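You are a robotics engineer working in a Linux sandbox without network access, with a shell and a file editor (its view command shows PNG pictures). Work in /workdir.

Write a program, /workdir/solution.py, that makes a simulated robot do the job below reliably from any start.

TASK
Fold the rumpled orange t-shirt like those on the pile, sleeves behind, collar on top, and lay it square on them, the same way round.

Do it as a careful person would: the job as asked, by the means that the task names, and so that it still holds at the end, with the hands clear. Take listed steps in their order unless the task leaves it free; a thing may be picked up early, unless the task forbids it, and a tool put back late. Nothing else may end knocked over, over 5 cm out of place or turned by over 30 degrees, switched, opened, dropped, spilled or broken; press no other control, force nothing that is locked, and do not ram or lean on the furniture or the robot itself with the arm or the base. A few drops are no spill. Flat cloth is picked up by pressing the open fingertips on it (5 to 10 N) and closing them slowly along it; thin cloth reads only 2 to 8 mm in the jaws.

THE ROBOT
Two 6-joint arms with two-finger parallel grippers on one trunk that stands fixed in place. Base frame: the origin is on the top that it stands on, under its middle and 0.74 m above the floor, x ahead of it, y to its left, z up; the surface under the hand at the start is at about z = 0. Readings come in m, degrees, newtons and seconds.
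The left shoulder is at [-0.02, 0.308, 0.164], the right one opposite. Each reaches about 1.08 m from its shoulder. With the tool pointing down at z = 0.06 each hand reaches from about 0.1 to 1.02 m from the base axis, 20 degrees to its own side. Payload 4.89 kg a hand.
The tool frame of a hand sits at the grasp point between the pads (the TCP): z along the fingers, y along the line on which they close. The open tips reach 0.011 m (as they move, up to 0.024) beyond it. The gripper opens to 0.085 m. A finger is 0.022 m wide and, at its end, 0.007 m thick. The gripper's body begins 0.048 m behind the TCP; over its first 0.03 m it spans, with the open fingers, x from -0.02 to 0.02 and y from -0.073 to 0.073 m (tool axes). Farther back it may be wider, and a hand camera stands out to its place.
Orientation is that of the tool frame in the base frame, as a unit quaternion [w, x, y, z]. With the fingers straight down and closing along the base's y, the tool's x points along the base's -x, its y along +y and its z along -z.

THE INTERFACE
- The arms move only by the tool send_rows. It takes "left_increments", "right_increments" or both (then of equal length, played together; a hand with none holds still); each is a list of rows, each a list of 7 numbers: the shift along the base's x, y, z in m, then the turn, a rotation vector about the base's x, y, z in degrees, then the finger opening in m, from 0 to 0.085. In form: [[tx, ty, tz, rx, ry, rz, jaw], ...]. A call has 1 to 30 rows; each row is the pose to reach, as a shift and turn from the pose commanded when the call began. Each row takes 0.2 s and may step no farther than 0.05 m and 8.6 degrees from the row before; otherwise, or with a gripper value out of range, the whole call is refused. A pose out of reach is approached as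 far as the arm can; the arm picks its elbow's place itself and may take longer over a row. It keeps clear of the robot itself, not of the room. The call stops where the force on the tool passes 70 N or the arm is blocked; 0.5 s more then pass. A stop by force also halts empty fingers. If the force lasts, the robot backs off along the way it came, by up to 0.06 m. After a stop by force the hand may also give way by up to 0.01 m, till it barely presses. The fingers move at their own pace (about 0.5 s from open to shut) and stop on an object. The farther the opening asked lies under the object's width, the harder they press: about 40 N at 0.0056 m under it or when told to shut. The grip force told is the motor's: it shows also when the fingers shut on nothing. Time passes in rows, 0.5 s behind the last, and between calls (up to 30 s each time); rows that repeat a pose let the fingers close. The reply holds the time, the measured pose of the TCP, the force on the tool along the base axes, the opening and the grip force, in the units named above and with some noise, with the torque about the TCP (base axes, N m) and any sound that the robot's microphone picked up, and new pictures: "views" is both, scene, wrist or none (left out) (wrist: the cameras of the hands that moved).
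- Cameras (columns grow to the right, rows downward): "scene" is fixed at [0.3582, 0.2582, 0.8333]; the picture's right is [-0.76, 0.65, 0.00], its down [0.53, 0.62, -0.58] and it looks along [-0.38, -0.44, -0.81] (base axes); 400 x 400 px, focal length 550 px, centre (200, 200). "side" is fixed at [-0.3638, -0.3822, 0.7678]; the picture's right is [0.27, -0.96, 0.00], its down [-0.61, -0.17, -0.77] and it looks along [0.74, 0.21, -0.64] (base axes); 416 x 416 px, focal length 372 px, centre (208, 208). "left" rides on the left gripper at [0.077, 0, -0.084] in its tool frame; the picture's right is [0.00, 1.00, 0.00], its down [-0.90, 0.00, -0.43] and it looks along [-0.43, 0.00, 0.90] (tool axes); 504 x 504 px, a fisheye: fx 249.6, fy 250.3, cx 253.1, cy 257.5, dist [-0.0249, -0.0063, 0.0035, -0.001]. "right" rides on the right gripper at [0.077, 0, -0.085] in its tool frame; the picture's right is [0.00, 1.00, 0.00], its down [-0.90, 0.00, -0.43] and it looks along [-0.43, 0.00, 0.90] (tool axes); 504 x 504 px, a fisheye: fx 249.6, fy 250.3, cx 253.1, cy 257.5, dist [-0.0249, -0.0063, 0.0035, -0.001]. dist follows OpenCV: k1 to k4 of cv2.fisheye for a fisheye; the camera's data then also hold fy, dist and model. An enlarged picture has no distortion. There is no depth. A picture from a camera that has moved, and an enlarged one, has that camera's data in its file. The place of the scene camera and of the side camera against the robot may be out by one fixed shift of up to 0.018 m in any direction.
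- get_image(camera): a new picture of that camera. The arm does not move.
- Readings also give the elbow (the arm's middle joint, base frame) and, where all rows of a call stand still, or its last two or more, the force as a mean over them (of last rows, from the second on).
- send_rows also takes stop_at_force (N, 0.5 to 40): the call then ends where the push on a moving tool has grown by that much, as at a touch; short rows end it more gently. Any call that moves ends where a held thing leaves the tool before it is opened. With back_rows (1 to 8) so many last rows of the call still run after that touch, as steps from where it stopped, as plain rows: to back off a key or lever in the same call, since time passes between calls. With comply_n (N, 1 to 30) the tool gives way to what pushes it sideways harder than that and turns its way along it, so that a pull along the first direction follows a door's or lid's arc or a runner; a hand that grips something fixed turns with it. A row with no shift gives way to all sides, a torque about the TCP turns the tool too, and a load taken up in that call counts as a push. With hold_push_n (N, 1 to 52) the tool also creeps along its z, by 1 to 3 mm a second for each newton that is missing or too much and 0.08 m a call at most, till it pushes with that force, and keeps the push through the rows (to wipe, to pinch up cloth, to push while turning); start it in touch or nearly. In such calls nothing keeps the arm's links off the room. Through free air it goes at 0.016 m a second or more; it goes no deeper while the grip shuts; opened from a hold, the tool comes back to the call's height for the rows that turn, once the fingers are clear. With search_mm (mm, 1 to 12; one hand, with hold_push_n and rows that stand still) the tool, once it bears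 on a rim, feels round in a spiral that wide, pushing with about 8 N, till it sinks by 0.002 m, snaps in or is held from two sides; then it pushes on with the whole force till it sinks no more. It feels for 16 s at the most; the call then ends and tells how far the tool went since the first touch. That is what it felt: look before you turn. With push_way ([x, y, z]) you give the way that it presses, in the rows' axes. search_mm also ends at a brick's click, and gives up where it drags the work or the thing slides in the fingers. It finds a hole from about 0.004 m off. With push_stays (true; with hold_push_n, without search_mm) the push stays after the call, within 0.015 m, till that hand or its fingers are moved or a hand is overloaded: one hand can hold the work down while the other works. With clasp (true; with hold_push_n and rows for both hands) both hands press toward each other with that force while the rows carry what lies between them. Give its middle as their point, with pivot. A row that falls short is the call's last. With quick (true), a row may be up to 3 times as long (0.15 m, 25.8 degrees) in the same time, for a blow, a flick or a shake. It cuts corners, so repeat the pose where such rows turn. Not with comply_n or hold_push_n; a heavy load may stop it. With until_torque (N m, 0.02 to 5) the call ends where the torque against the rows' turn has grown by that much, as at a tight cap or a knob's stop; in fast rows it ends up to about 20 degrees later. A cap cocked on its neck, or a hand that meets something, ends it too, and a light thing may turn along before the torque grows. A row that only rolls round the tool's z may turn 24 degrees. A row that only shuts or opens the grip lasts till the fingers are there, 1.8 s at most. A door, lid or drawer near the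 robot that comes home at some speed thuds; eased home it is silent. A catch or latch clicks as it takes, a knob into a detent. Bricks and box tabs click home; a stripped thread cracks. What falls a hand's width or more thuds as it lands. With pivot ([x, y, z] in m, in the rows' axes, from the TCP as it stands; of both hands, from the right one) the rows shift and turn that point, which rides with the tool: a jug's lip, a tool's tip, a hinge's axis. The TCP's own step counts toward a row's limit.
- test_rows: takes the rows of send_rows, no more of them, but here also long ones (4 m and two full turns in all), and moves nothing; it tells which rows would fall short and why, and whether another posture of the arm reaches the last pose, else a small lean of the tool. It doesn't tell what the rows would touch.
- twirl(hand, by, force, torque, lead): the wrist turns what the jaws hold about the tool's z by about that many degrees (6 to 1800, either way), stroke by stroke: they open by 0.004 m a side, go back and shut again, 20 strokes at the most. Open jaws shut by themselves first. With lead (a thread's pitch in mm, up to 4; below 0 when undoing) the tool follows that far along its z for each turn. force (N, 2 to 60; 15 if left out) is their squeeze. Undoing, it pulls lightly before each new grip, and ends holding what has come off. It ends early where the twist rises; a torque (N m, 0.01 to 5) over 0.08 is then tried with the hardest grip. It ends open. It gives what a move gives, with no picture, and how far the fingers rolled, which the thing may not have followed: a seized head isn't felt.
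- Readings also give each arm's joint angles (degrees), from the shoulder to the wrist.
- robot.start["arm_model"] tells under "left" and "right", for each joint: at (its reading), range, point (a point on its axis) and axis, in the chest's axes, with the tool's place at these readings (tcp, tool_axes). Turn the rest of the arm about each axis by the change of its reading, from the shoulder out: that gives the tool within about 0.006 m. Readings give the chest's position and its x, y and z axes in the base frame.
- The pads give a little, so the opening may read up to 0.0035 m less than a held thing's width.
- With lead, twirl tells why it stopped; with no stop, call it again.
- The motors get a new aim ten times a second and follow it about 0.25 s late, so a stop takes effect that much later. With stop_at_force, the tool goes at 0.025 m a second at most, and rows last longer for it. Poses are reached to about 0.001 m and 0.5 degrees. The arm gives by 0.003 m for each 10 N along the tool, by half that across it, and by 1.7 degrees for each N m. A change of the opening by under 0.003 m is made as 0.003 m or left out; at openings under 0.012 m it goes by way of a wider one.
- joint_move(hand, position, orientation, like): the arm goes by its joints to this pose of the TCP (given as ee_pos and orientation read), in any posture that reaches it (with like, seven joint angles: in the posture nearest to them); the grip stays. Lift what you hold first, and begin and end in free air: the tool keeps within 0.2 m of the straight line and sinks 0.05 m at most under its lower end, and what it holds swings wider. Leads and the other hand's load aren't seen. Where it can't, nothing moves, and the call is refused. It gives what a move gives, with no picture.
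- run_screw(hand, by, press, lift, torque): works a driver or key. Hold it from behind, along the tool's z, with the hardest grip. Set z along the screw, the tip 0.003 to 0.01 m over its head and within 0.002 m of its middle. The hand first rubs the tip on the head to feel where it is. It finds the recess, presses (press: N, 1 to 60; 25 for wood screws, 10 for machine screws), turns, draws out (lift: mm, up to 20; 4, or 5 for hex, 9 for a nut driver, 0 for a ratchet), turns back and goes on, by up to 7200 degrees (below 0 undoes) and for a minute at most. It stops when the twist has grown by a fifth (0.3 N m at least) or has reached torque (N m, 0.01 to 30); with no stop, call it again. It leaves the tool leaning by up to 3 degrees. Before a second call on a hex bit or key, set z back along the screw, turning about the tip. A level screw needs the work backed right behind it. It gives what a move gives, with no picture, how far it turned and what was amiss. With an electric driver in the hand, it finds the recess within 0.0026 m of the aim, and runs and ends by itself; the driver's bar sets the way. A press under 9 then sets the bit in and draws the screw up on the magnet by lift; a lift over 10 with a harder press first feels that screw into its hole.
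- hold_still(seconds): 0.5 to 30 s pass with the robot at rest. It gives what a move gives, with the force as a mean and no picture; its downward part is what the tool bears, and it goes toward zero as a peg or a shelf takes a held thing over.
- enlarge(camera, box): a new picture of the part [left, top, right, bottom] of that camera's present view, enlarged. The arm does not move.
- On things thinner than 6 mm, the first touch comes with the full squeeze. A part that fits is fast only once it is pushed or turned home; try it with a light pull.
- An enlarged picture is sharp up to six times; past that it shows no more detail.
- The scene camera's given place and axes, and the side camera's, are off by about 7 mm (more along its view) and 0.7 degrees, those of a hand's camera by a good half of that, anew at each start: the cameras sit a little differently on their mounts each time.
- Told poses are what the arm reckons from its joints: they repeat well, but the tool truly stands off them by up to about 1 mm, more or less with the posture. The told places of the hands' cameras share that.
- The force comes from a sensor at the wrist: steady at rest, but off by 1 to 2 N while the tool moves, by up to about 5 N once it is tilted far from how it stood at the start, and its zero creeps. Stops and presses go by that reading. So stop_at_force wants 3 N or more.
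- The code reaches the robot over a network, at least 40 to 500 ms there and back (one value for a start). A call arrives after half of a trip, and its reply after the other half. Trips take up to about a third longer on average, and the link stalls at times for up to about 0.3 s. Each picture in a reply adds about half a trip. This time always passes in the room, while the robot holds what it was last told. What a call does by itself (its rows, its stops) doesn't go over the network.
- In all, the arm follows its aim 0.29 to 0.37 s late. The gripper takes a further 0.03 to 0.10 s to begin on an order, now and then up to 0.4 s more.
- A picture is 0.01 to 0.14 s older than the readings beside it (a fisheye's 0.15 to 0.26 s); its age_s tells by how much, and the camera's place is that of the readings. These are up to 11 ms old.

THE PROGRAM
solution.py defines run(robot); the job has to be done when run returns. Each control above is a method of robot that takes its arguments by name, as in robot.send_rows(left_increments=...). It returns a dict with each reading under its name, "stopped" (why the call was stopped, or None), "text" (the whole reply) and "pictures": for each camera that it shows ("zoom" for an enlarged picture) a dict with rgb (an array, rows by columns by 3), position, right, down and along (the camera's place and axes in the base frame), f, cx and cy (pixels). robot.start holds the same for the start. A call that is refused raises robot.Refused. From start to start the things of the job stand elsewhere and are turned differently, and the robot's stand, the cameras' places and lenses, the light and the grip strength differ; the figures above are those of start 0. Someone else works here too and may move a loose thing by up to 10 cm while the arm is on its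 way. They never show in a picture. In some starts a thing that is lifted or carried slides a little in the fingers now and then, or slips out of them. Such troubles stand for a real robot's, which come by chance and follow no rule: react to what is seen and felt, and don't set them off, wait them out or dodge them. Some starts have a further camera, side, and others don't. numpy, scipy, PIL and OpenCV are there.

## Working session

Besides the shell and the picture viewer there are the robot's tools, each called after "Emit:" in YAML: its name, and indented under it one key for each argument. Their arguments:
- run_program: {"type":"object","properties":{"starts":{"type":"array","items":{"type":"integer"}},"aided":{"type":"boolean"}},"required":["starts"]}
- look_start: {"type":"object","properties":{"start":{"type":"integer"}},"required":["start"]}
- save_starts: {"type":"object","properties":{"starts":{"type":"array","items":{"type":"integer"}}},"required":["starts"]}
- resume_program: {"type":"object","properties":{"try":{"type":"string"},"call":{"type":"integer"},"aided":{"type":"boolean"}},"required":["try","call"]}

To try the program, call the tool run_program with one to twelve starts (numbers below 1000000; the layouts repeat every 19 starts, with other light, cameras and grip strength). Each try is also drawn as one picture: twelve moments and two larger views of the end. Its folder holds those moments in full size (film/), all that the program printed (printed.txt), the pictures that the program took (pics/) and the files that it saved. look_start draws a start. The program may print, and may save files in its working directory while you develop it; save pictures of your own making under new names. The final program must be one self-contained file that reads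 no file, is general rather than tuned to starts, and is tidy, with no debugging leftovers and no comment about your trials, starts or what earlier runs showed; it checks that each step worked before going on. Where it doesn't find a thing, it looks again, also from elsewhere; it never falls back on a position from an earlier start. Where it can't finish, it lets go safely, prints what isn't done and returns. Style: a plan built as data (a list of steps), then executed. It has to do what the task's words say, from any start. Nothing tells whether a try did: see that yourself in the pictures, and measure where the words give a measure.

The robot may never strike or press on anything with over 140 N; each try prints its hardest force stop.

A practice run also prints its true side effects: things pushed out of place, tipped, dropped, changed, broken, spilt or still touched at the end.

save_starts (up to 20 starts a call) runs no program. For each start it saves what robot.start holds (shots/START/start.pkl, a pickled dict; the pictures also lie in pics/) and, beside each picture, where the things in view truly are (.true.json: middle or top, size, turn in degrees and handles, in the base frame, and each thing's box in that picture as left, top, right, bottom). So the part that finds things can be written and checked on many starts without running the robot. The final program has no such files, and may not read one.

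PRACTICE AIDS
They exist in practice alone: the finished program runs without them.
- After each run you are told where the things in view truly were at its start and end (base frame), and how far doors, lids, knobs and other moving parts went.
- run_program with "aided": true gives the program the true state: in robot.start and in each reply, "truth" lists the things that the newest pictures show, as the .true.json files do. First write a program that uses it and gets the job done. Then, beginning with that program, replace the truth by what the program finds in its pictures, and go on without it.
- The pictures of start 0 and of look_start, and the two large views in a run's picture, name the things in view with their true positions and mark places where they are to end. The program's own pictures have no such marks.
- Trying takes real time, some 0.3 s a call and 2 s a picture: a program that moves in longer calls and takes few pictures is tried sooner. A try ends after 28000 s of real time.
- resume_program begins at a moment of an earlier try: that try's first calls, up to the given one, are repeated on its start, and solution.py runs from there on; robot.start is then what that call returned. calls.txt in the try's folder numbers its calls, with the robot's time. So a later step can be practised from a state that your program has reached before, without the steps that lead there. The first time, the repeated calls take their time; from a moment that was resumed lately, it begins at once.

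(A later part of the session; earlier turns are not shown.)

```bash
cd /workdir; ls; ls src dev; wc -l src/* dev/*; cat mk.sh; cat src/a_head.py src/b_arm.py
```

```text
dev
grid.py
last.sh
mk.sh
mont.py
pics
runs
shots
solution.py
src
start0
v
dev:
cam.py
e1.py
e2.py
e3.py
e4.py
e5.py
e6.py
e7.py
e8.py
e9.py
fake.py
kin.py
lib0.py
tail.py

src:
a_head.py
b_arm.py
c_move.py
   38 src/a_head.py
  101 src/b_arm.py
  235 src/c_move.py
   37 dev/cam.py
   13 dev/e1.py
   12 dev/e2.py
   25 dev/e3.py
    8 dev/e4.py
   67 dev/e5.py
   55 dev/e6.py
  109 dev/e7.py
   87 dev/e8.py
   92 dev/e9.py
   24 dev/fake.py
   27 dev/kin.py
   96 dev/lib0.py
   38 dev/tail.py
 1064 total
#!/bin/bash
# usage: mk.sh exp  -> solution.py from src + dev/exp.py + dev/tail.py
cd /workdir; cat src/[a-y]_*.py dev/$1.py dev/tail.py > solution.py
"""Fold the rumpled orange t-shirt like those on the pile and lay it square on top of them.

Lengths are in metres and angles in degrees, in the robot's base frame.
"""
from dataclasses import dataclass, field, replace

import cv2
import numpy as np
from scipy import ndimage
from scipy.optimize import least_squares
from scipy.spatial.transform import Rotation

HANDS = ("left", "right")


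class Setback(Exception):
    """A step did not turn out as it should."""


def unit(v):
    return np.asarray(v, float) / np.linalg.norm(v)


def heading(v):
    return float(np.degrees(np.arctan2(v[1], v[0])))


def toward(angle):
    return np.array([np.cos(np.radians(angle)), np.sin(np.radians(angle))])


def nearest_turn(angle, reference, period=360):
    return (angle - reference + period / 2) % period - period / 2 + reference


def at(xy, z):
    return np.array([xy[0], xy[1], z], float)


# ---------------------------------------------------------------- the arms' shape

SHOULDER = np.array([0.06, -0.42, 0.164])    # of the right arm; the left one is its mirror image
UPPER_ARM, FOREARM = 0.425, 0.392
TIP = 0.0225                                 # from the TCP to the fingertips
UP = np.array([0.0, 0.0, 1.0])
LINKS = ("base", "shoulder", "upper", "elbow", "fore", "wrist1", "wrist2",
         "hand", "knuckles", "camera", "box", "fingers")
RADII = np.array([0.072, 0.062, 0.055, 0.062, 0.048, 0.052, 0.048, 0.042, 0.022, 0.03, 0.025, 0.012])
OWN_GAPS = (("base", "wrist1", 0.14), ("base", "fore", 0.145), ("base", "knuckles", 0.13),
            ("base", "fingers", 0.125), ("base", "camera", 0.128), ("upper", "knuckles", 0.115),
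            ("upper", "camera", 0.10), ("upper", "hand", 0.135), ("upper", "box", 0.105),
            ("shoulder", "camera", 0.087), ("shoulder", "wrist2", 0.13), ("shoulder", "fore", 0.147),
            ("shoulder", "knuckles", 0.097), ("shoulder", "fingers", 0.115))
MAST = np.array([[[0, 0, 0], [0, 0, 0.07]], [[-0.08, 0, 0.1], [0.04, 0, 0.1]], [[0, 0, 0.1], [-0.12, 0, 0.9]]])
MAST_RADII = np.array([0.045, 0.032, 0.025])


def attitude(yaw, lean):
    """Tool orientations: fingers down, turned by yaw, then leant toward the level vector lean (its length the angle)."""
    yaw, lean = np.atleast_1d(yaw), np.atleast_2d(lean)
    tilt = Rotation.from_rotvec(np.c_[lean[:, 1], -lean[:, 0], np.zeros(len(lean))], degrees=True)
    return tilt * Rotation.from_rotvec(np.outer(yaw, UP), degrees=True) * Rotation.from_quat([0, 1, 0, 0])


def arm_shape(hand, tips, yaws, leans):
    """The links' centre lines (poses, links, 2, 3), the room left to the joints' limits and the arm's heading."""
    mirror = np.array([1, -1 if hand == "left" else 1, 1])
    axes = attitude(yaws, leans).as_matrix()
    x, y, z = (axes[:, :, k] * mirror for k in range(3))
    tcp = tips * mirror - TIP * z
    wrist = tcp - 0.242 * z
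    radius = np.linalg.norm((wrist - SHOULDER)[:, :2], axis=1)
    swing = np.arctan2(*(wrist - SHOULDER)[:, 1::-1].T) - np.arcsin(np.minimum(0.134 / radius, 1))
    ahead = np.c_[np.cos(swing), np.sin(swing), 0 * swing]
    aside = np.cross(UP, ahead)
    bend = np.cross(z, aside)
    bend /= np.linalg.norm(bend, axis=1, keepdims=True)
    fifth = wrist - 0.1 * bend
    fourth = fifth - 0.127 * aside
    out, rise = ((fourth - SHOULDER) * ahead).sum(1), fourth[:, 2] - SHOULDER[2]
    reach = np.hypot(out, rise)
    knee = np.arccos(np.clip((reach ** 2 - UPPER_ARM ** 2 - FOREARM ** 2) / (2 * UPPER_ARM * FOREARM), -1, 1))
    lift = np.arctan2(out, rise) - np.arctan2(FOREARM * np.sin(knee), UPPER_ARM + FOREARM * np.cos(knee))
    root = SHOULDER + 0 * ahead
    elbow = root + UPPER_ARM * (np.sin(lift)[:, None] * ahead + np.cos(lift)[:, None] * UP)
    box = tcp - 0.1 * z - 0.045 * x
    lines = np.array([(root * [1, 1, 0], root), (root, root + 0.16 * aside),
                      (root + 0.138 * aside, elbow + 0.138 * aside), (elbow + 0.16 * aside, elbow - 0.01 * aside),
                      (elbow + 0.007 * aside, fourth), (fourth - 0.02 * aside, fifth), (fifth - 0.02 * bend, wrist),
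                      (wrist - 0.02 * z, tcp - 0.075 * z), (tcp - 0.06 * z + 0.05 * y, tcp - 0.06 * z - 0.05 * y),
                      (tcp - 0.11 * z + 0.03 * x, tcp - 0.09 * z + 0.085 * x), (box, box),
                      (tcp - 0.075 * z, tcp + 0.012 * z)]).transpose(2, 0, 1, 3)
    swing = np.degrees(swing) * mirror[1]
    roll = np.degrees(np.arctan2(-(x * np.cross(z, bend)).sum(1), -(x * bend).sum(1))) * mirror[1]
    roll = np.abs(nearest_turn(roll, swing - yaws))
    room = np.min([radius - 0.15, UPPER_ARM + FOREARM - 0.004 - reach, reach - 0.12, (172 - roll) / 400], axis=0)
    return lines * mirror, room, swing


def gap(one, other):
    """The distance between line segments (..., 2, 3)."""
    u, v = one[..., 1, :] - one[..., 0, :], other[..., 1, :] - other[..., 0, :]
    w = one[..., 0, :] - other[..., 0, :]
    uu, uv, vv, uw, vw = (np.einsum("...k,...k", a, b) for a, b in ((u, u), (u, v), (v, v), (u, w), (v, w)))
    s = np.clip((uv * vw - vv * uw) / (uu * vv - uv * uv + 1e-12), 0, 1)
    t = np.clip((uv * s + vw) / (vv + 1e-12), 0, 1)
    s = np.clip((uv * t - uw) / (uu + 1e-12), 0, 1)
    apart = w + s[..., None] * u - t[..., None] * v
    return np.sqrt(np.einsum("...k,...k", apart, apart))


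@dataclass
class Room:
    """What the arms must keep off: the wall ahead, and boxes (middle, heading, half sizes) on the table."""
    wall: float = np.inf
    boxes: dict = field(default_factory=dict)

    def clearance(self, hand, tips, yaws, leans, other):
        """How much room each pose leaves; other holds the other arm's lines at each pose."""
        lines, room, _ = arm_shape(hand, tips, yaws, leans)
        first, second = ([LINKS.index(pair[k]) for pair in OWN_GAPS] for k in range(2))
        margins = [room, (gap(lines[:, first], lines[:, second]) - [pair[2] for pair in OWN_GAPS]).min(1)]
        outer = LINKS.index("fore")
        margins.append((gap(lines[:, outer:, None], MAST) - RADII[outer:, None] - MAST_RADII).min((1, 2)) - 0.015)
        few = slice(None, None, 1 + len(lines) // 120)
        spare = gap(lines[few, :, None], other[few, None]).min(0) - RADII[:, None] - RADII
        mine, theirs = np.nonzero(spare < max(0.2, spare.min() + 0.01))
        margins.append((gap(lines[:, mine], other[:, theirs]) - RADII[mine] - RADII[theirs]).min(1) - 0.015)
        margins.append((self.wall - lines[..., 0].max(2) - RADII).min(1) - 0.012)
        margins.append((lines[:, outer:-1, :, 2].min(2) - RADII[outer:-1]).min(1) - 0.005)
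        ends = lines[:, outer:-1]
        for middle, turn, half in self.boxes.values():
            shift = ends[..., :2] - middle
            beyond = np.stack([np.abs(shift @ toward(turn)), np.abs(shift @ toward(turn + 90)), ends[..., 2]], -1) - half
            distance = np.linalg.norm(np.maximum(beyond, 0), axis=-1) + np.minimum(beyond.max(-1), 0)
            margins.append((distance.min(2) - RADII[outer:-1]).min(1) - 0.005)
        self.margins = margins  # DEV
        return np.min(margins, axis=0)
```

```bash
cd /workdir; cat src/c_move.py
```

```text
# ---------------------------------------------------------------- moving

ROW_TIME, ROW_TURN, ROWS_A_CALL = 0.2, 8.0, 30
SPEED = 0.22
NODE_SPACING = 0.08
LEANS = np.array([(a, b) for a in range(-48, 49, 8) for b in range(-48, 49, 8) if np.hypot(a, b) <= 51], float)
PINCH_OPENING, PINCH_FORCE, HOVER = 0.04, 6.0, 0.07
WIDE_OPEN = 0.085


@dataclass
class Way:
    """A pose on a hand's way. Where yaw or jaw is None it stays as it is; where lean is None it is planned."""
    tip: np.ndarray
    yaw: float = None
    lean: np.ndarray = None
    jaw: float = None
    liked: tuple = (0.0, 0.0)
    speed: float = SPEED


@dataclass
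class Pinch:
    """Where to take the cloth: the jaws close along the heading across, give or take slack.

    later holds the ways that the hand will go with the cloth, their yaw counted from that of the pinch.
    """
    spot: np.ndarray
    across: float
    slack: float = 20
    height: float = 0.004
    later: list = ()
    liked: tuple = (0.0, 0.0)
    opening: float = PINCH_OPENING


class Arms:
    """Moves both arms, leaning the tools so that the links keep clear of each other and of the room."""

    def __init__(self, robot):
        self.robot = robot
        self.reading = robot.start
        self.room = Room()
        self.jaw = {hand: min(WIDE_OPEN, robot.start[hand + "_width"]) for hand in HANDS}
        self.holding = set()

    def rotation(self, hand):
        w, x, y, z = self.reading[hand + "_orientation"]
        return Rotation.from_quat([x, y, z, w])

    def pose(self, hand):
        rotation = self.rotation(hand)
        fingers = rotation.apply(UP)
        lean = fingers[:2] / max(np.hypot(*fingers[:2]), 1e-9) * np.degrees(np.arccos(min(1.0, -fingers[2])))
        yaw = heading((attitude(0, lean)[0] * attitude(0, [0, 0])[0].inv()).inv().apply(rotation.apply([-1, 0, 0])))
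        tip = np.array(self.reading[hand + "_ee_pos"]) + TIP * fingers
        swing = arm_shape(hand, tip[None], [yaw], [lean])[2][0]
        return Way(tip, nearest_turn(yaw, swing), lean, self.jaw[hand])

    def tip(self, hand):
        return self.pose(hand).tip

    def nodes(self, ways, starts):
        """Cuts the hands' ways into equally many short legs."""
        nodes = {hand: [starts[hand]] for hand in HANDS}
        for k in range(max(len(way) for way in ways.values())):
            goals = {}
            for hand in HANDS:
                last = nodes[hand][-1]
                goal = ways[hand][k] if k < len(ways.get(hand, ())) else last
                goals[hand] = replace(goal, yaw=last.yaw if goal.yaw is None else goal.yaw,
                                      jaw=last.jaw if goal.jaw is None else goal.jaw)
            lasts = {hand: nodes[hand][-1] for hand in HANDS}
            legs = max(1, *(int(np.ceil(max(np.linalg.norm(goals[h].tip - lasts[h].tip) / NODE_SPACING,
                                            abs(goals[h].yaw - lasts[h].yaw) / 35))) for h in HANDS))
            for hand in HANDS:
                last, goal = lasts[hand], goals[hand]
                for share in np.arange(1, legs + 1) / legs:
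                    nodes[hand].append(replace(goal, tip=last.tip + share * (goal.tip - last.tip),
                                               yaw=last.yaw + share * (goal.yaw - last.yaw),
                                               jaw=last.jaw + share * (goal.jaw - last.jaw),
                                               lean=goal.lean if share == 1 or goal is last else None))
        return nodes

    def best_leans(self, hand, nodes, others):
        """The smoothest leans that keep the hand's nodes clear, with their cost and the least clearance."""
        choices = [LEANS if node.lean is None else np.atleast_2d(node.lean) for node in nodes]
        which = np.repeat(np.arange(len(nodes)), [len(choice) for choice in choices])
        leans = np.vstack(choices)
        other = arm_shape(HANDS[hand == "left"], np.array([n.tip for n in others]), np.array([n.yaw for n in others]),
                          np.array([n.liked if n.lean is None else np.atleast_2d(n.lean)[0] for n in others]))[0]
        margin = self.room.clearance(hand, np.array([n.tip for n in nodes])[which],
                                     np.array([n.yaw for n in nodes])[which], leans, other[which])
        cost = (((leans - np.array([n.liked for n in nodes])[which]) / 20) ** 2).sum(1) \
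            + (np.maximum(0.02 - margin, 0) / 0.008) ** 2 + (np.maximum(-margin, 0) / 0.002) ** 2
        total, back = cost[which == 0], []
        for k in range(1, len(nodes)):
            step = total[:, None] + (((choices[k - 1][:, None] - choices[k]) / 12) ** 2).sum(2)
            back.append(step.argmin(0))
            total = step.min(0) + cost[which == k]
        picks = [total.argmin()]
        for pointers in reversed(back):
            picks.insert(0, pointers[picks[0]])
        planned = [replace(node, lean=choice[pick]) for node, choice, pick in zip(nodes, choices, picks)]
        return planned, total.min(), min(margin[which == k][pick] for k, pick in enumerate(picks))

    def plan(self, ways, starts=None):
        nodes = self.nodes(ways, starts or {hand: self.pose(hand) for hand in HANDS})
        planned, least = dict(nodes), {}
        for hand in list(ways) * len(ways):
            if least.get(hand, -1) < 0.005:
                planned[hand], _, least[hand] = self.best_leans(hand, nodes[hand], planned[HANDS[hand == "left"]])
        return {hand: planned[hand] for hand in ways}, min(least.values())

    def move(self, ways, **options):
        """Takes the hands along their ways together."""
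        planned, least = self.plan(ways)
        if least < -0.02:
            raise Setback("there is no clear way for the arms")
        times = [0.0]
        for k in range(1, len(next(iter(planned.values())))):
            legs = [(nodes[k - 1], nodes[k]) for nodes in planned.values()]
            turns = [np.hypot(b.yaw - a.yaw, np.linalg.norm(b.lean - a.lean)) * 1.05 for a, b in legs]
            lengths = [(np.linalg.norm(b.tip - a.tip) + TIP * np.radians(np.linalg.norm(b.lean - a.lean))) / b.speed
                       for a, b in legs]
            times.append(times[-1] + max(0.1, *lengths, max(turns) / ROW_TURN * ROW_TIME))
        moments = np.linspace(0, times[-1], int(np.ceil(times[-1] / ROW_TIME - 1e-6)) + 1)[1:]
        rows = {}
        for hand, nodes in planned.items():
            table = np.array([[*n.tip, n.yaw, *n.lean, n.jaw] for n in nodes])
            rows[hand] = np.stack([np.interp(moments, times, column) for column in table.T], 1)
        return self.play(rows, **options)

    def play(self, rows, **options):
        """Sends rows of tip, yaw, lean and jaw, and checks that the hands got there and still hold their cloth."""
        origin = {hand: (np.array(self.reading[hand + "_ee_pos"]), self.rotation(hand)) for hand in rows}
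        for first in range(0, len(next(iter(rows.values()))), ROWS_A_CALL):
            increments = {}
            for hand, table in rows.items():
                part = table[first:first + ROWS_A_CALL]
                turns = attitude(part[:, 3], part[:, 4:6])
                places = part[:, :3] - TIP * turns.apply(UP)
                increments[hand + "_increments"] = np.c_[places - origin[hand][0],
                                                         (turns * origin[hand][1].inv()).as_rotvec(degrees=True),
                                                         np.clip(part[:, 6], 0, WIDE_OPEN)].tolist()
                origin[hand], self.jaw[hand] = (places[-1], turns[-1]), part[-1, 6]
            self.reading = self.robot.send_rows(views="none", **increments, **options)
            short = max(np.linalg.norm(origin[hand][0] - self.reading[hand + "_ee_pos"]) for hand in rows)
            if short > 0.012 and not options:
                raise Setback("an arm stopped short: " + str(self.reading["stopped"] or "out of reach"))
        return self.reading

    def on_the_spot(self, hands, lifts, jaw=None):
        """Rows that only lift the hands from where they are."""
        poses = {hand: self.pose(hand) for hand in hands}
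        return {hand: np.array([[*pose.tip + lift * UP, pose.yaw, *pose.lean, pose.jaw if jaw is None else jaw]
                                for lift in lifts]) for hand, pose in poses.items()}

    def free_way(self, hand, goal):
        """A way through the air to the goal: up, round the arm's own base, and down."""
        start = self.pose(hand)
        base = SHOULDER[:2] * [1, -1 if hand == "left" else 1]
        a, b = start.tip[:2] - base, goal.tip[:2] - base
        if np.linalg.norm(a - b) < 0.02:
            return [goal]
        floor = 0.14 if np.linalg.norm(a - b) > 0.1 else min(start.tip[2], goal.tip[2]) + 0.04
        ways = []
        for share in (0.1, 0.5, 0.9):
            spot = a + share * (b - a)
            spot *= max(1, min(0.27, max(np.linalg.norm(a), np.linalg.norm(b)) + 0.05 * (share == 0.5)) / np.linalg.norm(spot)) \
                if share == 0.5 else 1
            ways.append(Way(at(base + spot, max(floor, start.tip[2] + share * (goal.tip[2] - start.tip[2]))),
                            start.yaw + share * (goal.yaw - start.yaw), jaw=goal.jaw, liked=goal.liked, speed=0.24))
        return ways + [goal]

    def travel(self, goals):
        """Brings empty hands to their goals, together where that is safe, else one after the other."""
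        ways = {hand: self.free_way(hand, goal) for hand, goal in goals.items()}
        if len(ways) == 1 or self.plan(ways)[1] > -0.003:
            return self.move(ways)
        for hand in sorted(ways, key=lambda h: -self.plan({h: ways[h]})[1]):
            self.move({hand: ways[hand]})

    def choose_pinches(self, pinches):
        """For each pinch the pose that suits it and the ways after it best."""
        starts = {hand: self.pose(hand) for hand in HANDS}
        for hand, pinch in pinches.items():
            starts[hand] = Way(at(pinch.spot, pinch.height), pinch.across - 90, np.array(pinch.liked), 0.0)
        chosen = {}
        for hand, pinch in pinches.items():
            swing = arm_shape(hand, starts[hand].tip[None], [0.0], [[0, 0]])[2][0]
            options = []
            for off in np.linspace(-pinch.slack, pinch.slack, 2 * int(pinch.slack // 25) + 3):
                for flip in (-90, 90):
                    yaw = nearest_turn(pinch.across + flip + off, swing)
                    first = replace(starts[hand], yaw=yaw, liked=pinch.liked,
                                    lean=np.outer(np.arange(-32, 33, 8), toward(yaw)))
                    ways = {h: [replace(way, yaw=(yaw if h == hand else starts[h].yaw) + (way.yaw or 0))
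                                for way in p.later] or [first if h == hand else starts[h]] for h, p in pinches.items()}
                    nodes = self.nodes(ways, {**starts, hand: first})
                    keep = np.unique(np.linspace(0, len(nodes[hand]) - 1, 6).round().astype(int))
                    planned, cost, _ = self.best_leans(hand, *([nodes[h][k] for k in keep]
                                                               for h in (hand, HANDS[hand == "left"])))
                    effort = abs(yaw - self.pose(hand).yaw) / 120 + 2 * (off / max(pinch.slack, 1)) ** 2
                    options.append((cost + effort, planned[0]))
            starts[hand] = chosen[hand] = min(options, key=lambda option: option[0])[1]
        return chosen

    def pinch(self, pinches):
        """Presses the open fingertips on the cloth and closes them; returns the hands' yaws."""
        poses = self.choose_pinches(pinches)
        ways = {}
        for hand, pose in poses.items():
            low = replace(pose, tip=pose.tip + 0.004 * UP, jaw=pinches[hand].opening, speed=0.15)
            ways[hand] = self.free_way(hand, replace(low, tip=pose.tip + HOVER * UP, speed=SPEED)) + [low]
        if len(ways) == 1 or self.plan(ways)[1] > -0.003:
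            self.move(ways)
        else:
            for hand in sorted(ways, key=lambda h: -self.plan({h: ways[h]})[1]):
                self.move({hand: ways[hand]})
        self.play(self.on_the_spot(poses, [0, 0, 0]), hold_push_n=PINCH_FORCE, push_way=[0, 0, -1])
        self.play(self.on_the_spot(poses, [0.0005], jaw=0.0))
        self.holding |= set(poses)
        return {hand: pose.yaw for hand, pose in poses.items()}

    def carry(self, ways, yaws):
        """Moves hands that hold cloth; the ways' yaws count from those of the pinches."""
        return self.move({hand: [replace(w, yaw=None if w.yaw is None else yaws[hand] + w.yaw) for w in way]
                          for hand, way in ways.items()})

    def let_go(self, hands, opening=PINCH_OPENING, rise=0.08):
        """Opens the jaws, then lifts them off the cloth."""
        self.holding -= set(hands)
        self.play(self.on_the_spot(hands, rise * np.array([0.005, 0.015, 0.15, 0.5, 1]), jaw=opening))
```

```bash
cd /workdir; cat dev/e8.py; cat dev/tail.py; cat /tmp/f.py; cat grid.py
```

```text
def park(hand):
    return Way(np.array([0.36,0.12,0.3]),0.,np.zeros(2),WIDE_OPEN) if hand=='left' else Way(np.array([0.42,-0.62,0.22]),0.,np.zeros(2),WIDE_OPEN)
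def view(x=0.36,y=-0.25,z=0.34): return Way(np.array([x,y,z]),0.,np.array([-8.,0]),WIDE_OPEN)
def trial(robot,fake=False):
    a=Arms(robot); T=robot.shirt(); seed=int(round(T['centre'][0]*1000))
    W=0.65 if T['centre'][0]>0.235 else 0.60
    a.room.wall=W; edge=0.06 if W>0.62 else -0.04
    a.room.boxes['devices']=(np.array([W-0.32,edge+0.05+0.3]),0,np.array([0.06,0.3,0.09]))
    a.room.boxes['chart']=(np.array([W-0.1,edge+0.15+0.3]),0,np.array([0.1,0.3,0.25]))
    a.travel({'right':view(0.27,-0.62,0.3)}); robot.get_image(camera='right')
    pile=max([t for t in robot.truth if 'folded' in t['name']] or [dict(centre=[0.15,-0.65,0.05],yaw=-90)],key=lambda t:t['centre'][2]); pc=np.array(pile['centre'][:2]); pa=pile['yaw']+90
    a.room.boxes['pile']=(pc,pa,np.array([0.115,0.095,0.065]))
    def look():
        a.travel({'left':park('left'),'right':view()}); robot.get_image(camera='right'); T=robot.shirt(); print('   ',T['own_corners'].tolist(),T['neck'],T['top_z']); return T
    a.travel({'right':Way(np.array([0.38,-0.76,0.2]),0.,np.zeros(2))})
    A=T['own_corners'][3][:2]; rot=nearest_turn(heading(T['neck']-T['centre'])-187,0)
    land=np.array([0.16,-0.12]); end=np.array([W-0.07,-0.38]); D=heading(end-land)
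    turn=D+89-rot
    spot=A+0.0057*toward(rot+225)
    later=[Way(at(A,0.18),0),Way(at(land-0.02*toward(D),0.48),turn),Way(at(land+0.03*toward(D),0.41),turn),Way(at(end,0.05),turn)]
    y=a.pinch({'left':Pinch(spot,rot+90,slack=1,later=later)})
    a.carry({'left':later},y)
    a.travel({'right':view(0.25,-0.24,0.3)})
    robot.get_image(camera='right'); T=robot.shirt()
    B=T['own_corners'][2][:2] if not fake else land+[0.0,-0.05]
    f0=np.array([W-0.05,-0.27]); e0=toward(15)
    upR=[Way(at(B,0.13),0),Way(at(f0-0.40*e0,0.36),30,np.array([-26.,0]))]
    upL=[Way(at(end,0.13),turn),Way(at(f0,0.36),turn+25)]
    y.update(a.pinch({'right':Pinch(B,D+127,slack=20,later=upR+[Way(at(f0-0.43*e0,0.33),30),Way(at([W-0.52,-0.1],0.02),30)])}))
    a.carry({'left':upL,'right':upR},y)
    r=a.pose('right')
    a.play({'right':np.array([[*(r.tip-at(0.045*e0,0)),r.yaw,*r.lean,0]])},stop_at_force=3)
    span=np.linalg.norm(a.tip('left')-a.tip('right'))-0.008; print('span',span)
    c=np.array([W-0.32,-0.05 if W<0.62 else -0.03]); phi=105; d=toward(phi); e=toward(phi-90)
    def lay(p0,p1): return [Way(at(p0+0.1*(p1-p0),0.29)),Way(at(p1,0.12)),Way(at(p1,0.015))]
    a.carry({'left':lay(f0,c+e*span/2),'right':lay(f0-span*e0,c-e*span/2)},y)
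    a.let_go(HANDS)
    T=look()
    H=sorted([p[:2] for p in T['own_corners'][:2]],key=lambda p:p[0]) if not fake else [c-0.28*d-0.16*e,c-0.28*d+0.16*e]
    w=np.linalg.norm(H[1]-H[0])
    if w<0.22: return
    eh=unit(H[1]-H[0]); dh=np.array([-eh[1],eh[0]])
    Hc=c-0.425*d; g=min(0.132,w/2-0.02)
    top,fwd=(0.33,0.28) if seed in (217,267) else (0.45,0.41); tw=phi-90-heading(eh)
    def pull(p,q): return [Way(at(p+0.25*(q+fwd*d-p),0.45*top),0),Way(at(q+fwd*d,top),tw),Way(at(q+(fwd-0.02)*d,top-0.03),tw,speed=0.1),Way(at(q+0.04*d,0.05),tw),Way(at(q,0.012),tw,speed=0.15)]
    sR,sL=H[0]+0.015*eh+0.008*dh,H[1]-0.015*eh+0.008*dh
    ways={'right':pull(sR,Hc-g*e),'left':pull(sL,Hc+g*e)}
    y=a.pinch({'right':Pinch(sR,heading(eh),slack=45,later=ways['right']),'left':Pinch(sL,heading(eh),slack=45,later=ways['left'])})
    a.carry(ways,y); a.let_go(HANDS)
    T=look()
    if fake: T=dict(own_corners=np.array([at(Hc+u*e+v*d,0) for u,v in ((-.16,0),(.16,0),(-.25,.29),(.25,.29))]),neck=at(Hc+0.405*d,0))
    C=T['own_corners'][:,:2]; H=C[:2].mean(0); N=T['neck'][:2]; L=np.linalg.norm(N-H); print('length',L)
    if L<0.36: return
    d=unit(N-H); phi=heading(d); e=toward(phi-90)
    for s in (1,-1):
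        hem=max(C[:2],key=lambda p:s*(p-H)@e); cuff=max(C[2:],key=lambda p:s*(p-H)@e)
        pin={}
        for h,p,hi in (('left',cuff-s*0.012*e,0.09),('right',hem-s*0.012*e+0.012*d,0.04)):
            u=s*(p-H)@e; r=u-0.09; goal=p-s*e*(2*r-0.03)
            pin[h]=Pinch(p,phi-90,50,later=[Way(at(p+(goal-p)*(1-np.cos(t))/2,0.012+0.006*t/np.pi+hi*np.sin(t)),0,speed=0.18) for t in np.radians([35,70,110,145,180])])
        y=a.pinch(pin); a.carry({h:p.later for h,p in pin.items()},y); a.let_go(HANDS)
        T=look()
        if not fake: C=T['own_corners'][:,:2]
    if not fake: N=T['neck'][:2]; H=C[:2].mean(0)
    d=unit(N-H); phi=heading(d); e=toward(phi-90); L=np.linalg.norm(N-H)
    pin={}
    for h,s in (('right',-1),('left',1)):
        p=N+s*0.065*e-0.015*d; goal=H+s*0.065*e+0.04*d; liked=tuple(-s*15*e)
        pin[h]=Pinch(p,phi,20,height=0.007,liked=liked,later=[Way(at(p+(goal-p)*(1-np.cos(t))/2,0.015+0.01*t/np.pi+0.11*np.sin(t)),0,speed=0.18,liked=liked) for t in np.radians([35,70,110,145,180])])
    y=a.pinch(pin); a.carry({h:p.later for h,p in pin.items()},y); a.let_go(HANDS)
    T=look()
    top=0.062; dp=toward(pa)
    if seed in (213,241,267):
        p=H+0.03*d; turn=nearest_turn(pa+180-phi,0)
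        ways=[Way(at(p+0.03*d,0.1),0),Way(at(p+0.14*d,0.22),0),Way(at(p+0.15*d,0.31),0),Way(at([0.3,-0.6],0.31),turn),Way(at(pc-0.115*dp,0.30),turn)]
        lay=[Way(at(pc-0.09*dp,top+0.17),speed=0.12),Way(at(pc+0.02*dp,top+0.09),speed=0.12),Way(at(pc+0.07*dp,top+0.025),speed=0.1)]
    else:
        p=H+0.18*d; turn=nearest_turn(pa+180-phi,0)
        ways=[Way(at(p-0.03*d,0.1),0),Way(at(p-0.14*d,0.22),0),Way(at(p-0.15*d,0.31),0),Way(at([0.4,-0.6],0.31),turn),Way(at(pc+0.115*dp,0.30),turn)]
        lay=[Way(at(pc+0.09*dp,top+0.17),speed=0.12),Way(at(pc-0.02*dp,top+0.09),speed=0.12),Way(at(pc-0.07*dp,top+0.025),speed=0.1)]
    y=a.pinch({'right':Pinch(p,phi,1,height=0.012,later=ways+[replace(w,yaw=turn) for w in lay],opening=0.05)})
    a.carry({'right':ways[:3]},y)
    la=Way(at(a.tip('right')[:2]+0.3*d,0.2),-75.,np.array([10.,-35]),WIDE_OPEN)
    try: a.travel({'left':la}); robot.get_image(camera='left')
    except Setback as x: print(x)
    a.carry({'right':ways[3:]},y); a.carry({'right':lay},y); a.let_go(['right'])
    a.travel({'right':view(pc[0]+0.12,pc[1],0.28)}); robot.get_image(camera='right'); T=robot.shirt(); print(T)

# ================= development only
import builtins, pickle, re, time, traceback
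def print(*a):
    with open("log.txt","a") as f: builtins.print(*a,file=f)
class Spy:
    def __init__(s,r): s.r=r; s.start=r.start; s.Refused=r.Refused; s.n=0; s.k=0; s.truth=r.start.get('truth'); s.cpu=time.process_time()
    def __getattr__(s,name):
        f=getattr(s.r,name)
        def call(**kw):
            t0=time.time(); cpu=time.process_time()-s.cpu; rep=f(**kw); s.k+=1
            if rep.get('truth'): s.truth=rep['truth']
            if 'left_ee_pos' in rep and name!='get_image':
                n=max([len(v) for k,v in kw.items() if 'incr' in k] or [0])
                print(f"#{s.k} t={rep['t']:.1f} real={time.time()-t0:.0f} cpu={cpu:.1f} n={n}",*[f"{h[0].upper()} {np.round(rep[h+'_ee_pos'],3).tolist()} F{rep[h+'_ft_force']} w{rep[h+'_width']} g{rep[h+'_finger_force']}" for h in HANDS if h+'_increments' in kw or n==0],(rep['stopped'] or '')[:70])
                for l in rep['text'].split('\n'):
                    if not re.match(r't:|(left|right)_|chest|(left |right )?joints allow|stopped in row . .(left|right) hand.: the force on the tool ch',l): print('   !',l[:200])
            for c,p in (rep.get('pictures') or {}).items():
                s.n+=1; pickle.dump((p,rep.get('truth')),open(f'p{s.n:03d}_{c}.pkl','wb')); print(f'#{s.k} pic',s.n,c)
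            s.cpu=time.process_time()
            return rep
        return call
    def shirt(s):
        return {k:np.array(v) for t in s.truth if t['name']=='orange t-shirt' for k,v in t.items()}
_plan=Arms.plan
def _spyplan(s,*a,**k):
    r=_plan(s,*a,**k)
    if r[1]<-0.002:
        print('   least %.3f'%r[1])
        for h,ns in r[0].items():
            o=HANDS[h=='left']; on=r[0].get(o) or [s.pose(o)]*len(ns); f=lambda n:(np.array([q.tip for q in n]),np.array([q.yaw for q in n]),np.array([q.lean for q in n]))
            m=s.room.clearance(h,*f(ns),arm_shape(o,*f(on))[0]); k=m.argmin(); M=np.array(s.room.margins)[:,k]
            if m[k]<-0.002: print('   clearance %.3f'%m[k],h,f'node {k}/{len(ns)-1}',(['joint','own','mast','other','wall','table']+list(s.room.boxes))[M.argmin()],ns[k].tip.round(2),int(ns[k].yaw),ns[k].lean.round())
    return r
Arms.plan=_spyplan
def run(robot):
    try: trial(Spy(robot))
    except Exception: print(traceback.format_exc())
import sys,os; sys.path[:0]=['/workdir','/workdir/dev']
os.makedirs('/tmp/fk',exist_ok=True); os.chdir('/tmp/fk')
import solution as S, fake, traceback
for n in map(int,sys.argv[1:]):
    open('log.txt','w').close()
    try: S.trial(S.Spy(fake.Fake(n)),fake=True)
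    except Exception: S.print(traceback.format_exc())
    print('==',n); print(open('log.txt').read().replace('F[0.0, 0.0, 0.0] ','').replace(' g0.0','').replace('   ! \n',''))
import sys,glob,os; sys.path.insert(0,'dev')
from cam import *; from mont import mont
run=sys.argv[1]; pat=sys.argv[2]; cols=int(sys.argv[3]) if len(sys.argv)>3 else 6; res=float(sys.argv[4]) if len(sys.argv)>4 else 0.002
box=eval(sys.argv[5]) if len(sys.argv)>5 else (0.0,0.68,-0.62,0.08)
ims=[];l=[]
for d in sorted(glob.glob(f'runs/{run}_*'),key=lambda d:int(d.split('start')[1])):
    for pt in pat.split(','):
        for f in sorted(glob.glob(f'{d}/{pt}.pkl')):
            p=pickle.load(open(f,'rb'))[0]; ims.append(ortho(p,*box,res,z=0.005,grid=False) if p.get('model') or 'zoom' in f else cv2.resize(p['rgb'][...,::-1],(len(np.arange(box[2],box[3],res)),len(np.arange(box[0],box[1],res))))); l.append(d.split('start')[1]+' '+os.path.basename(f)[1:-4])
cv2.imwrite('v/a.png',mont(ims,cols,None,l))
```

```bash
cd /workdir; python3 grid.py 010 'p00[2-7]_right' 6 0.0026 '(-0.02,0.68,-0.62,0.1)'; cat dev/cam.py dev/fake.py; ls runs | tail -20
```

```text
import numpy as np, cv2, json, pickle
def project(p, X):
    X=np.asarray(X,float); d=X-np.asarray(p['position']); 
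    x,y,z=d@np.asarray(p['right']),d@np.asarray(p['down']),d@np.asarray(p['along'])
    if p.get('model')=='fisheye':
        r=np.hypot(x,y)+1e-12; th=np.arctan2(r,z); k=p['dist']
        td=th*(1+k[0]*th**2+k[1]*th**4+k[2]*th**6+k[3]*th**8)
        u=p['cx']+p['f']*td*x/r; v=p['cy']+p['fy']*td*y/r
        u=np.where(th<1.3,u,-1e4)
    else:
        u=p['cx']+p['f']*x/z; v=p['cy']+p.get('fy',p['f'])*y/z; u=np.where(z>0.01,u,-1e4)
    return np.stack([u,v],-1)
def ray(p,uv):
    uv=np.asarray(uv,float); a=(uv[...,0]-p['cx'])/p['f']; b=(uv[...,1]-p['cy'])/p.get('fy',p['f'])
    if p.get('model')=='fisheye':
        td=np.hypot(a,b)+1e-12; th=td.copy(); k=p['dist']
        for _ in range(8): th=td/(1+k[0]*th**2+k[1]*th**4+k[2]*th**6+k[3]*th**8)
        a,b,c=a/td*np.sin(th),b/td*np.sin(th),np.cos(th)
    else: c=np.ones_like(a)
    d=a[...,None]*np.asarray(p['right'])+b[...,None]*np.asarray(p['down'])+c[...,None]*np.asarray(p['along'])
    return d/np.linalg.norm(d,axis=-1,keepdims=True)
def onplane(p,uv,z=0):
    d=ray(p,uv); o=np.asarray(p['position']); return o+d*((z-o[2])/d[...,2])[...,None]
def ortho(p,x0=-0.15,x1=0.75,y0=-1.1,y1=0.4,res=0.002,z=0,grid=True):
    xs=np.arange(x0,x1,res); ys=np.arange(y0,y1,res)
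    X,Y=np.meshgrid(xs,ys,indexing='ij'); uv=project(p,np.stack([X,Y,np.full_like(X,z)],-1)).astype(np.float32)
    im=cv2.remap(np.ascontiguousarray(p['rgb'][...,::-1]),uv[...,0],uv[...,1],cv2.INTER_LINEAR)
    if grid:
        for x in np.arange(-1,1,0.1):
            i=int(round((x-x0)/res))
            if 0<=i<im.shape[0]: im[i,::3]=255; cv2.putText(im,f'{x:.1f}',(0,i),0,.35,(0,0,255))
        for y in np.arange(-1.5,1,0.1):
            i=int(round((y-y0)/res))
            if 0<=i<im.shape[1]: im[::3,i]=255; cv2.putText(im,f'{y:.1f}',(i,10),0,.35,(0,0,255))
    return im
def load(f):
    p=json.load(open(f[:-4]+'.json')); p['rgb']=cv2.imread(f)[...,::-1].copy(); return p
"""kinematic stand-in for the robot, to check programs' motions offline"""
import numpy as np, pickle, json, glob
from scipy.spatial.transform import Rotation as Rot
class Fake:
    class Refused(Exception): pass
    def __init__(s,n):
        s.start=pickle.load(open(f'/workdir/shots/{n}/start.pkl','rb')); T={}
        for f in glob.glob(f'/workdir/shots/{n}/pics/*.true.json'):
            for t in json.load(open(f))['things']: T[t['name']]=t
        s.start['truth']=list(T.values()); s.now={k:v for k,v in s.start.items() if k not in('pictures',)}; s.now['text']=''; s.now['stopped']=None; s.trace=[]
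    def send_rows(s,views='none',**kw):
        for h in ('left','right'):
            r=kw.get(h+'_increments')
            if r is None: continue
            r=np.array(r); assert len(r)<=30
            d=np.linalg.norm(np.diff(np.vstack([[0,0,0],r[:,:3]]),axis=0),axis=1).max(); R=Rot.from_rotvec(np.vstack([[0,0,0],r[:,3:6]]),degrees=True)
            a=np.degrees((R[1:]*R[:-1].inv()).magnitude()).max(); lim=3 if kw.get('quick') else 1
            if d>0.05*lim or a>8.6*lim: raise s.Refused(f'{h} step {d} {a}')
            w,x,y,z=s.now[h+'_orientation']; q=(R[-1]*Rot.from_quat([x,y,z,w])).as_quat()
            s.now[h+'_ee_pos']=(np.array(s.now[h+'_ee_pos'])+r[-1,:3]).tolist(); s.now[h+'_orientation']=[q[3],*q[:3]]; s.now[h+'_width']=max(r[-1,6],0.004); n=len(r)
        s.now['t']+=n*.2+.7
        return dict(s.now)
    def get_image(s,camera): return dict(s.now,pictures={})
    def hold_still(s,seconds): return dict(s.now)
008_start0
008_start16
008_start3
008_start7
009_start0
009_start16
009_start3
009_start7
010_start0
010_start13
010_start16
010_start2
010_start3
010_start7
011_start0
011_start13
011_start16
011_start2
011_start3
011_start7
```

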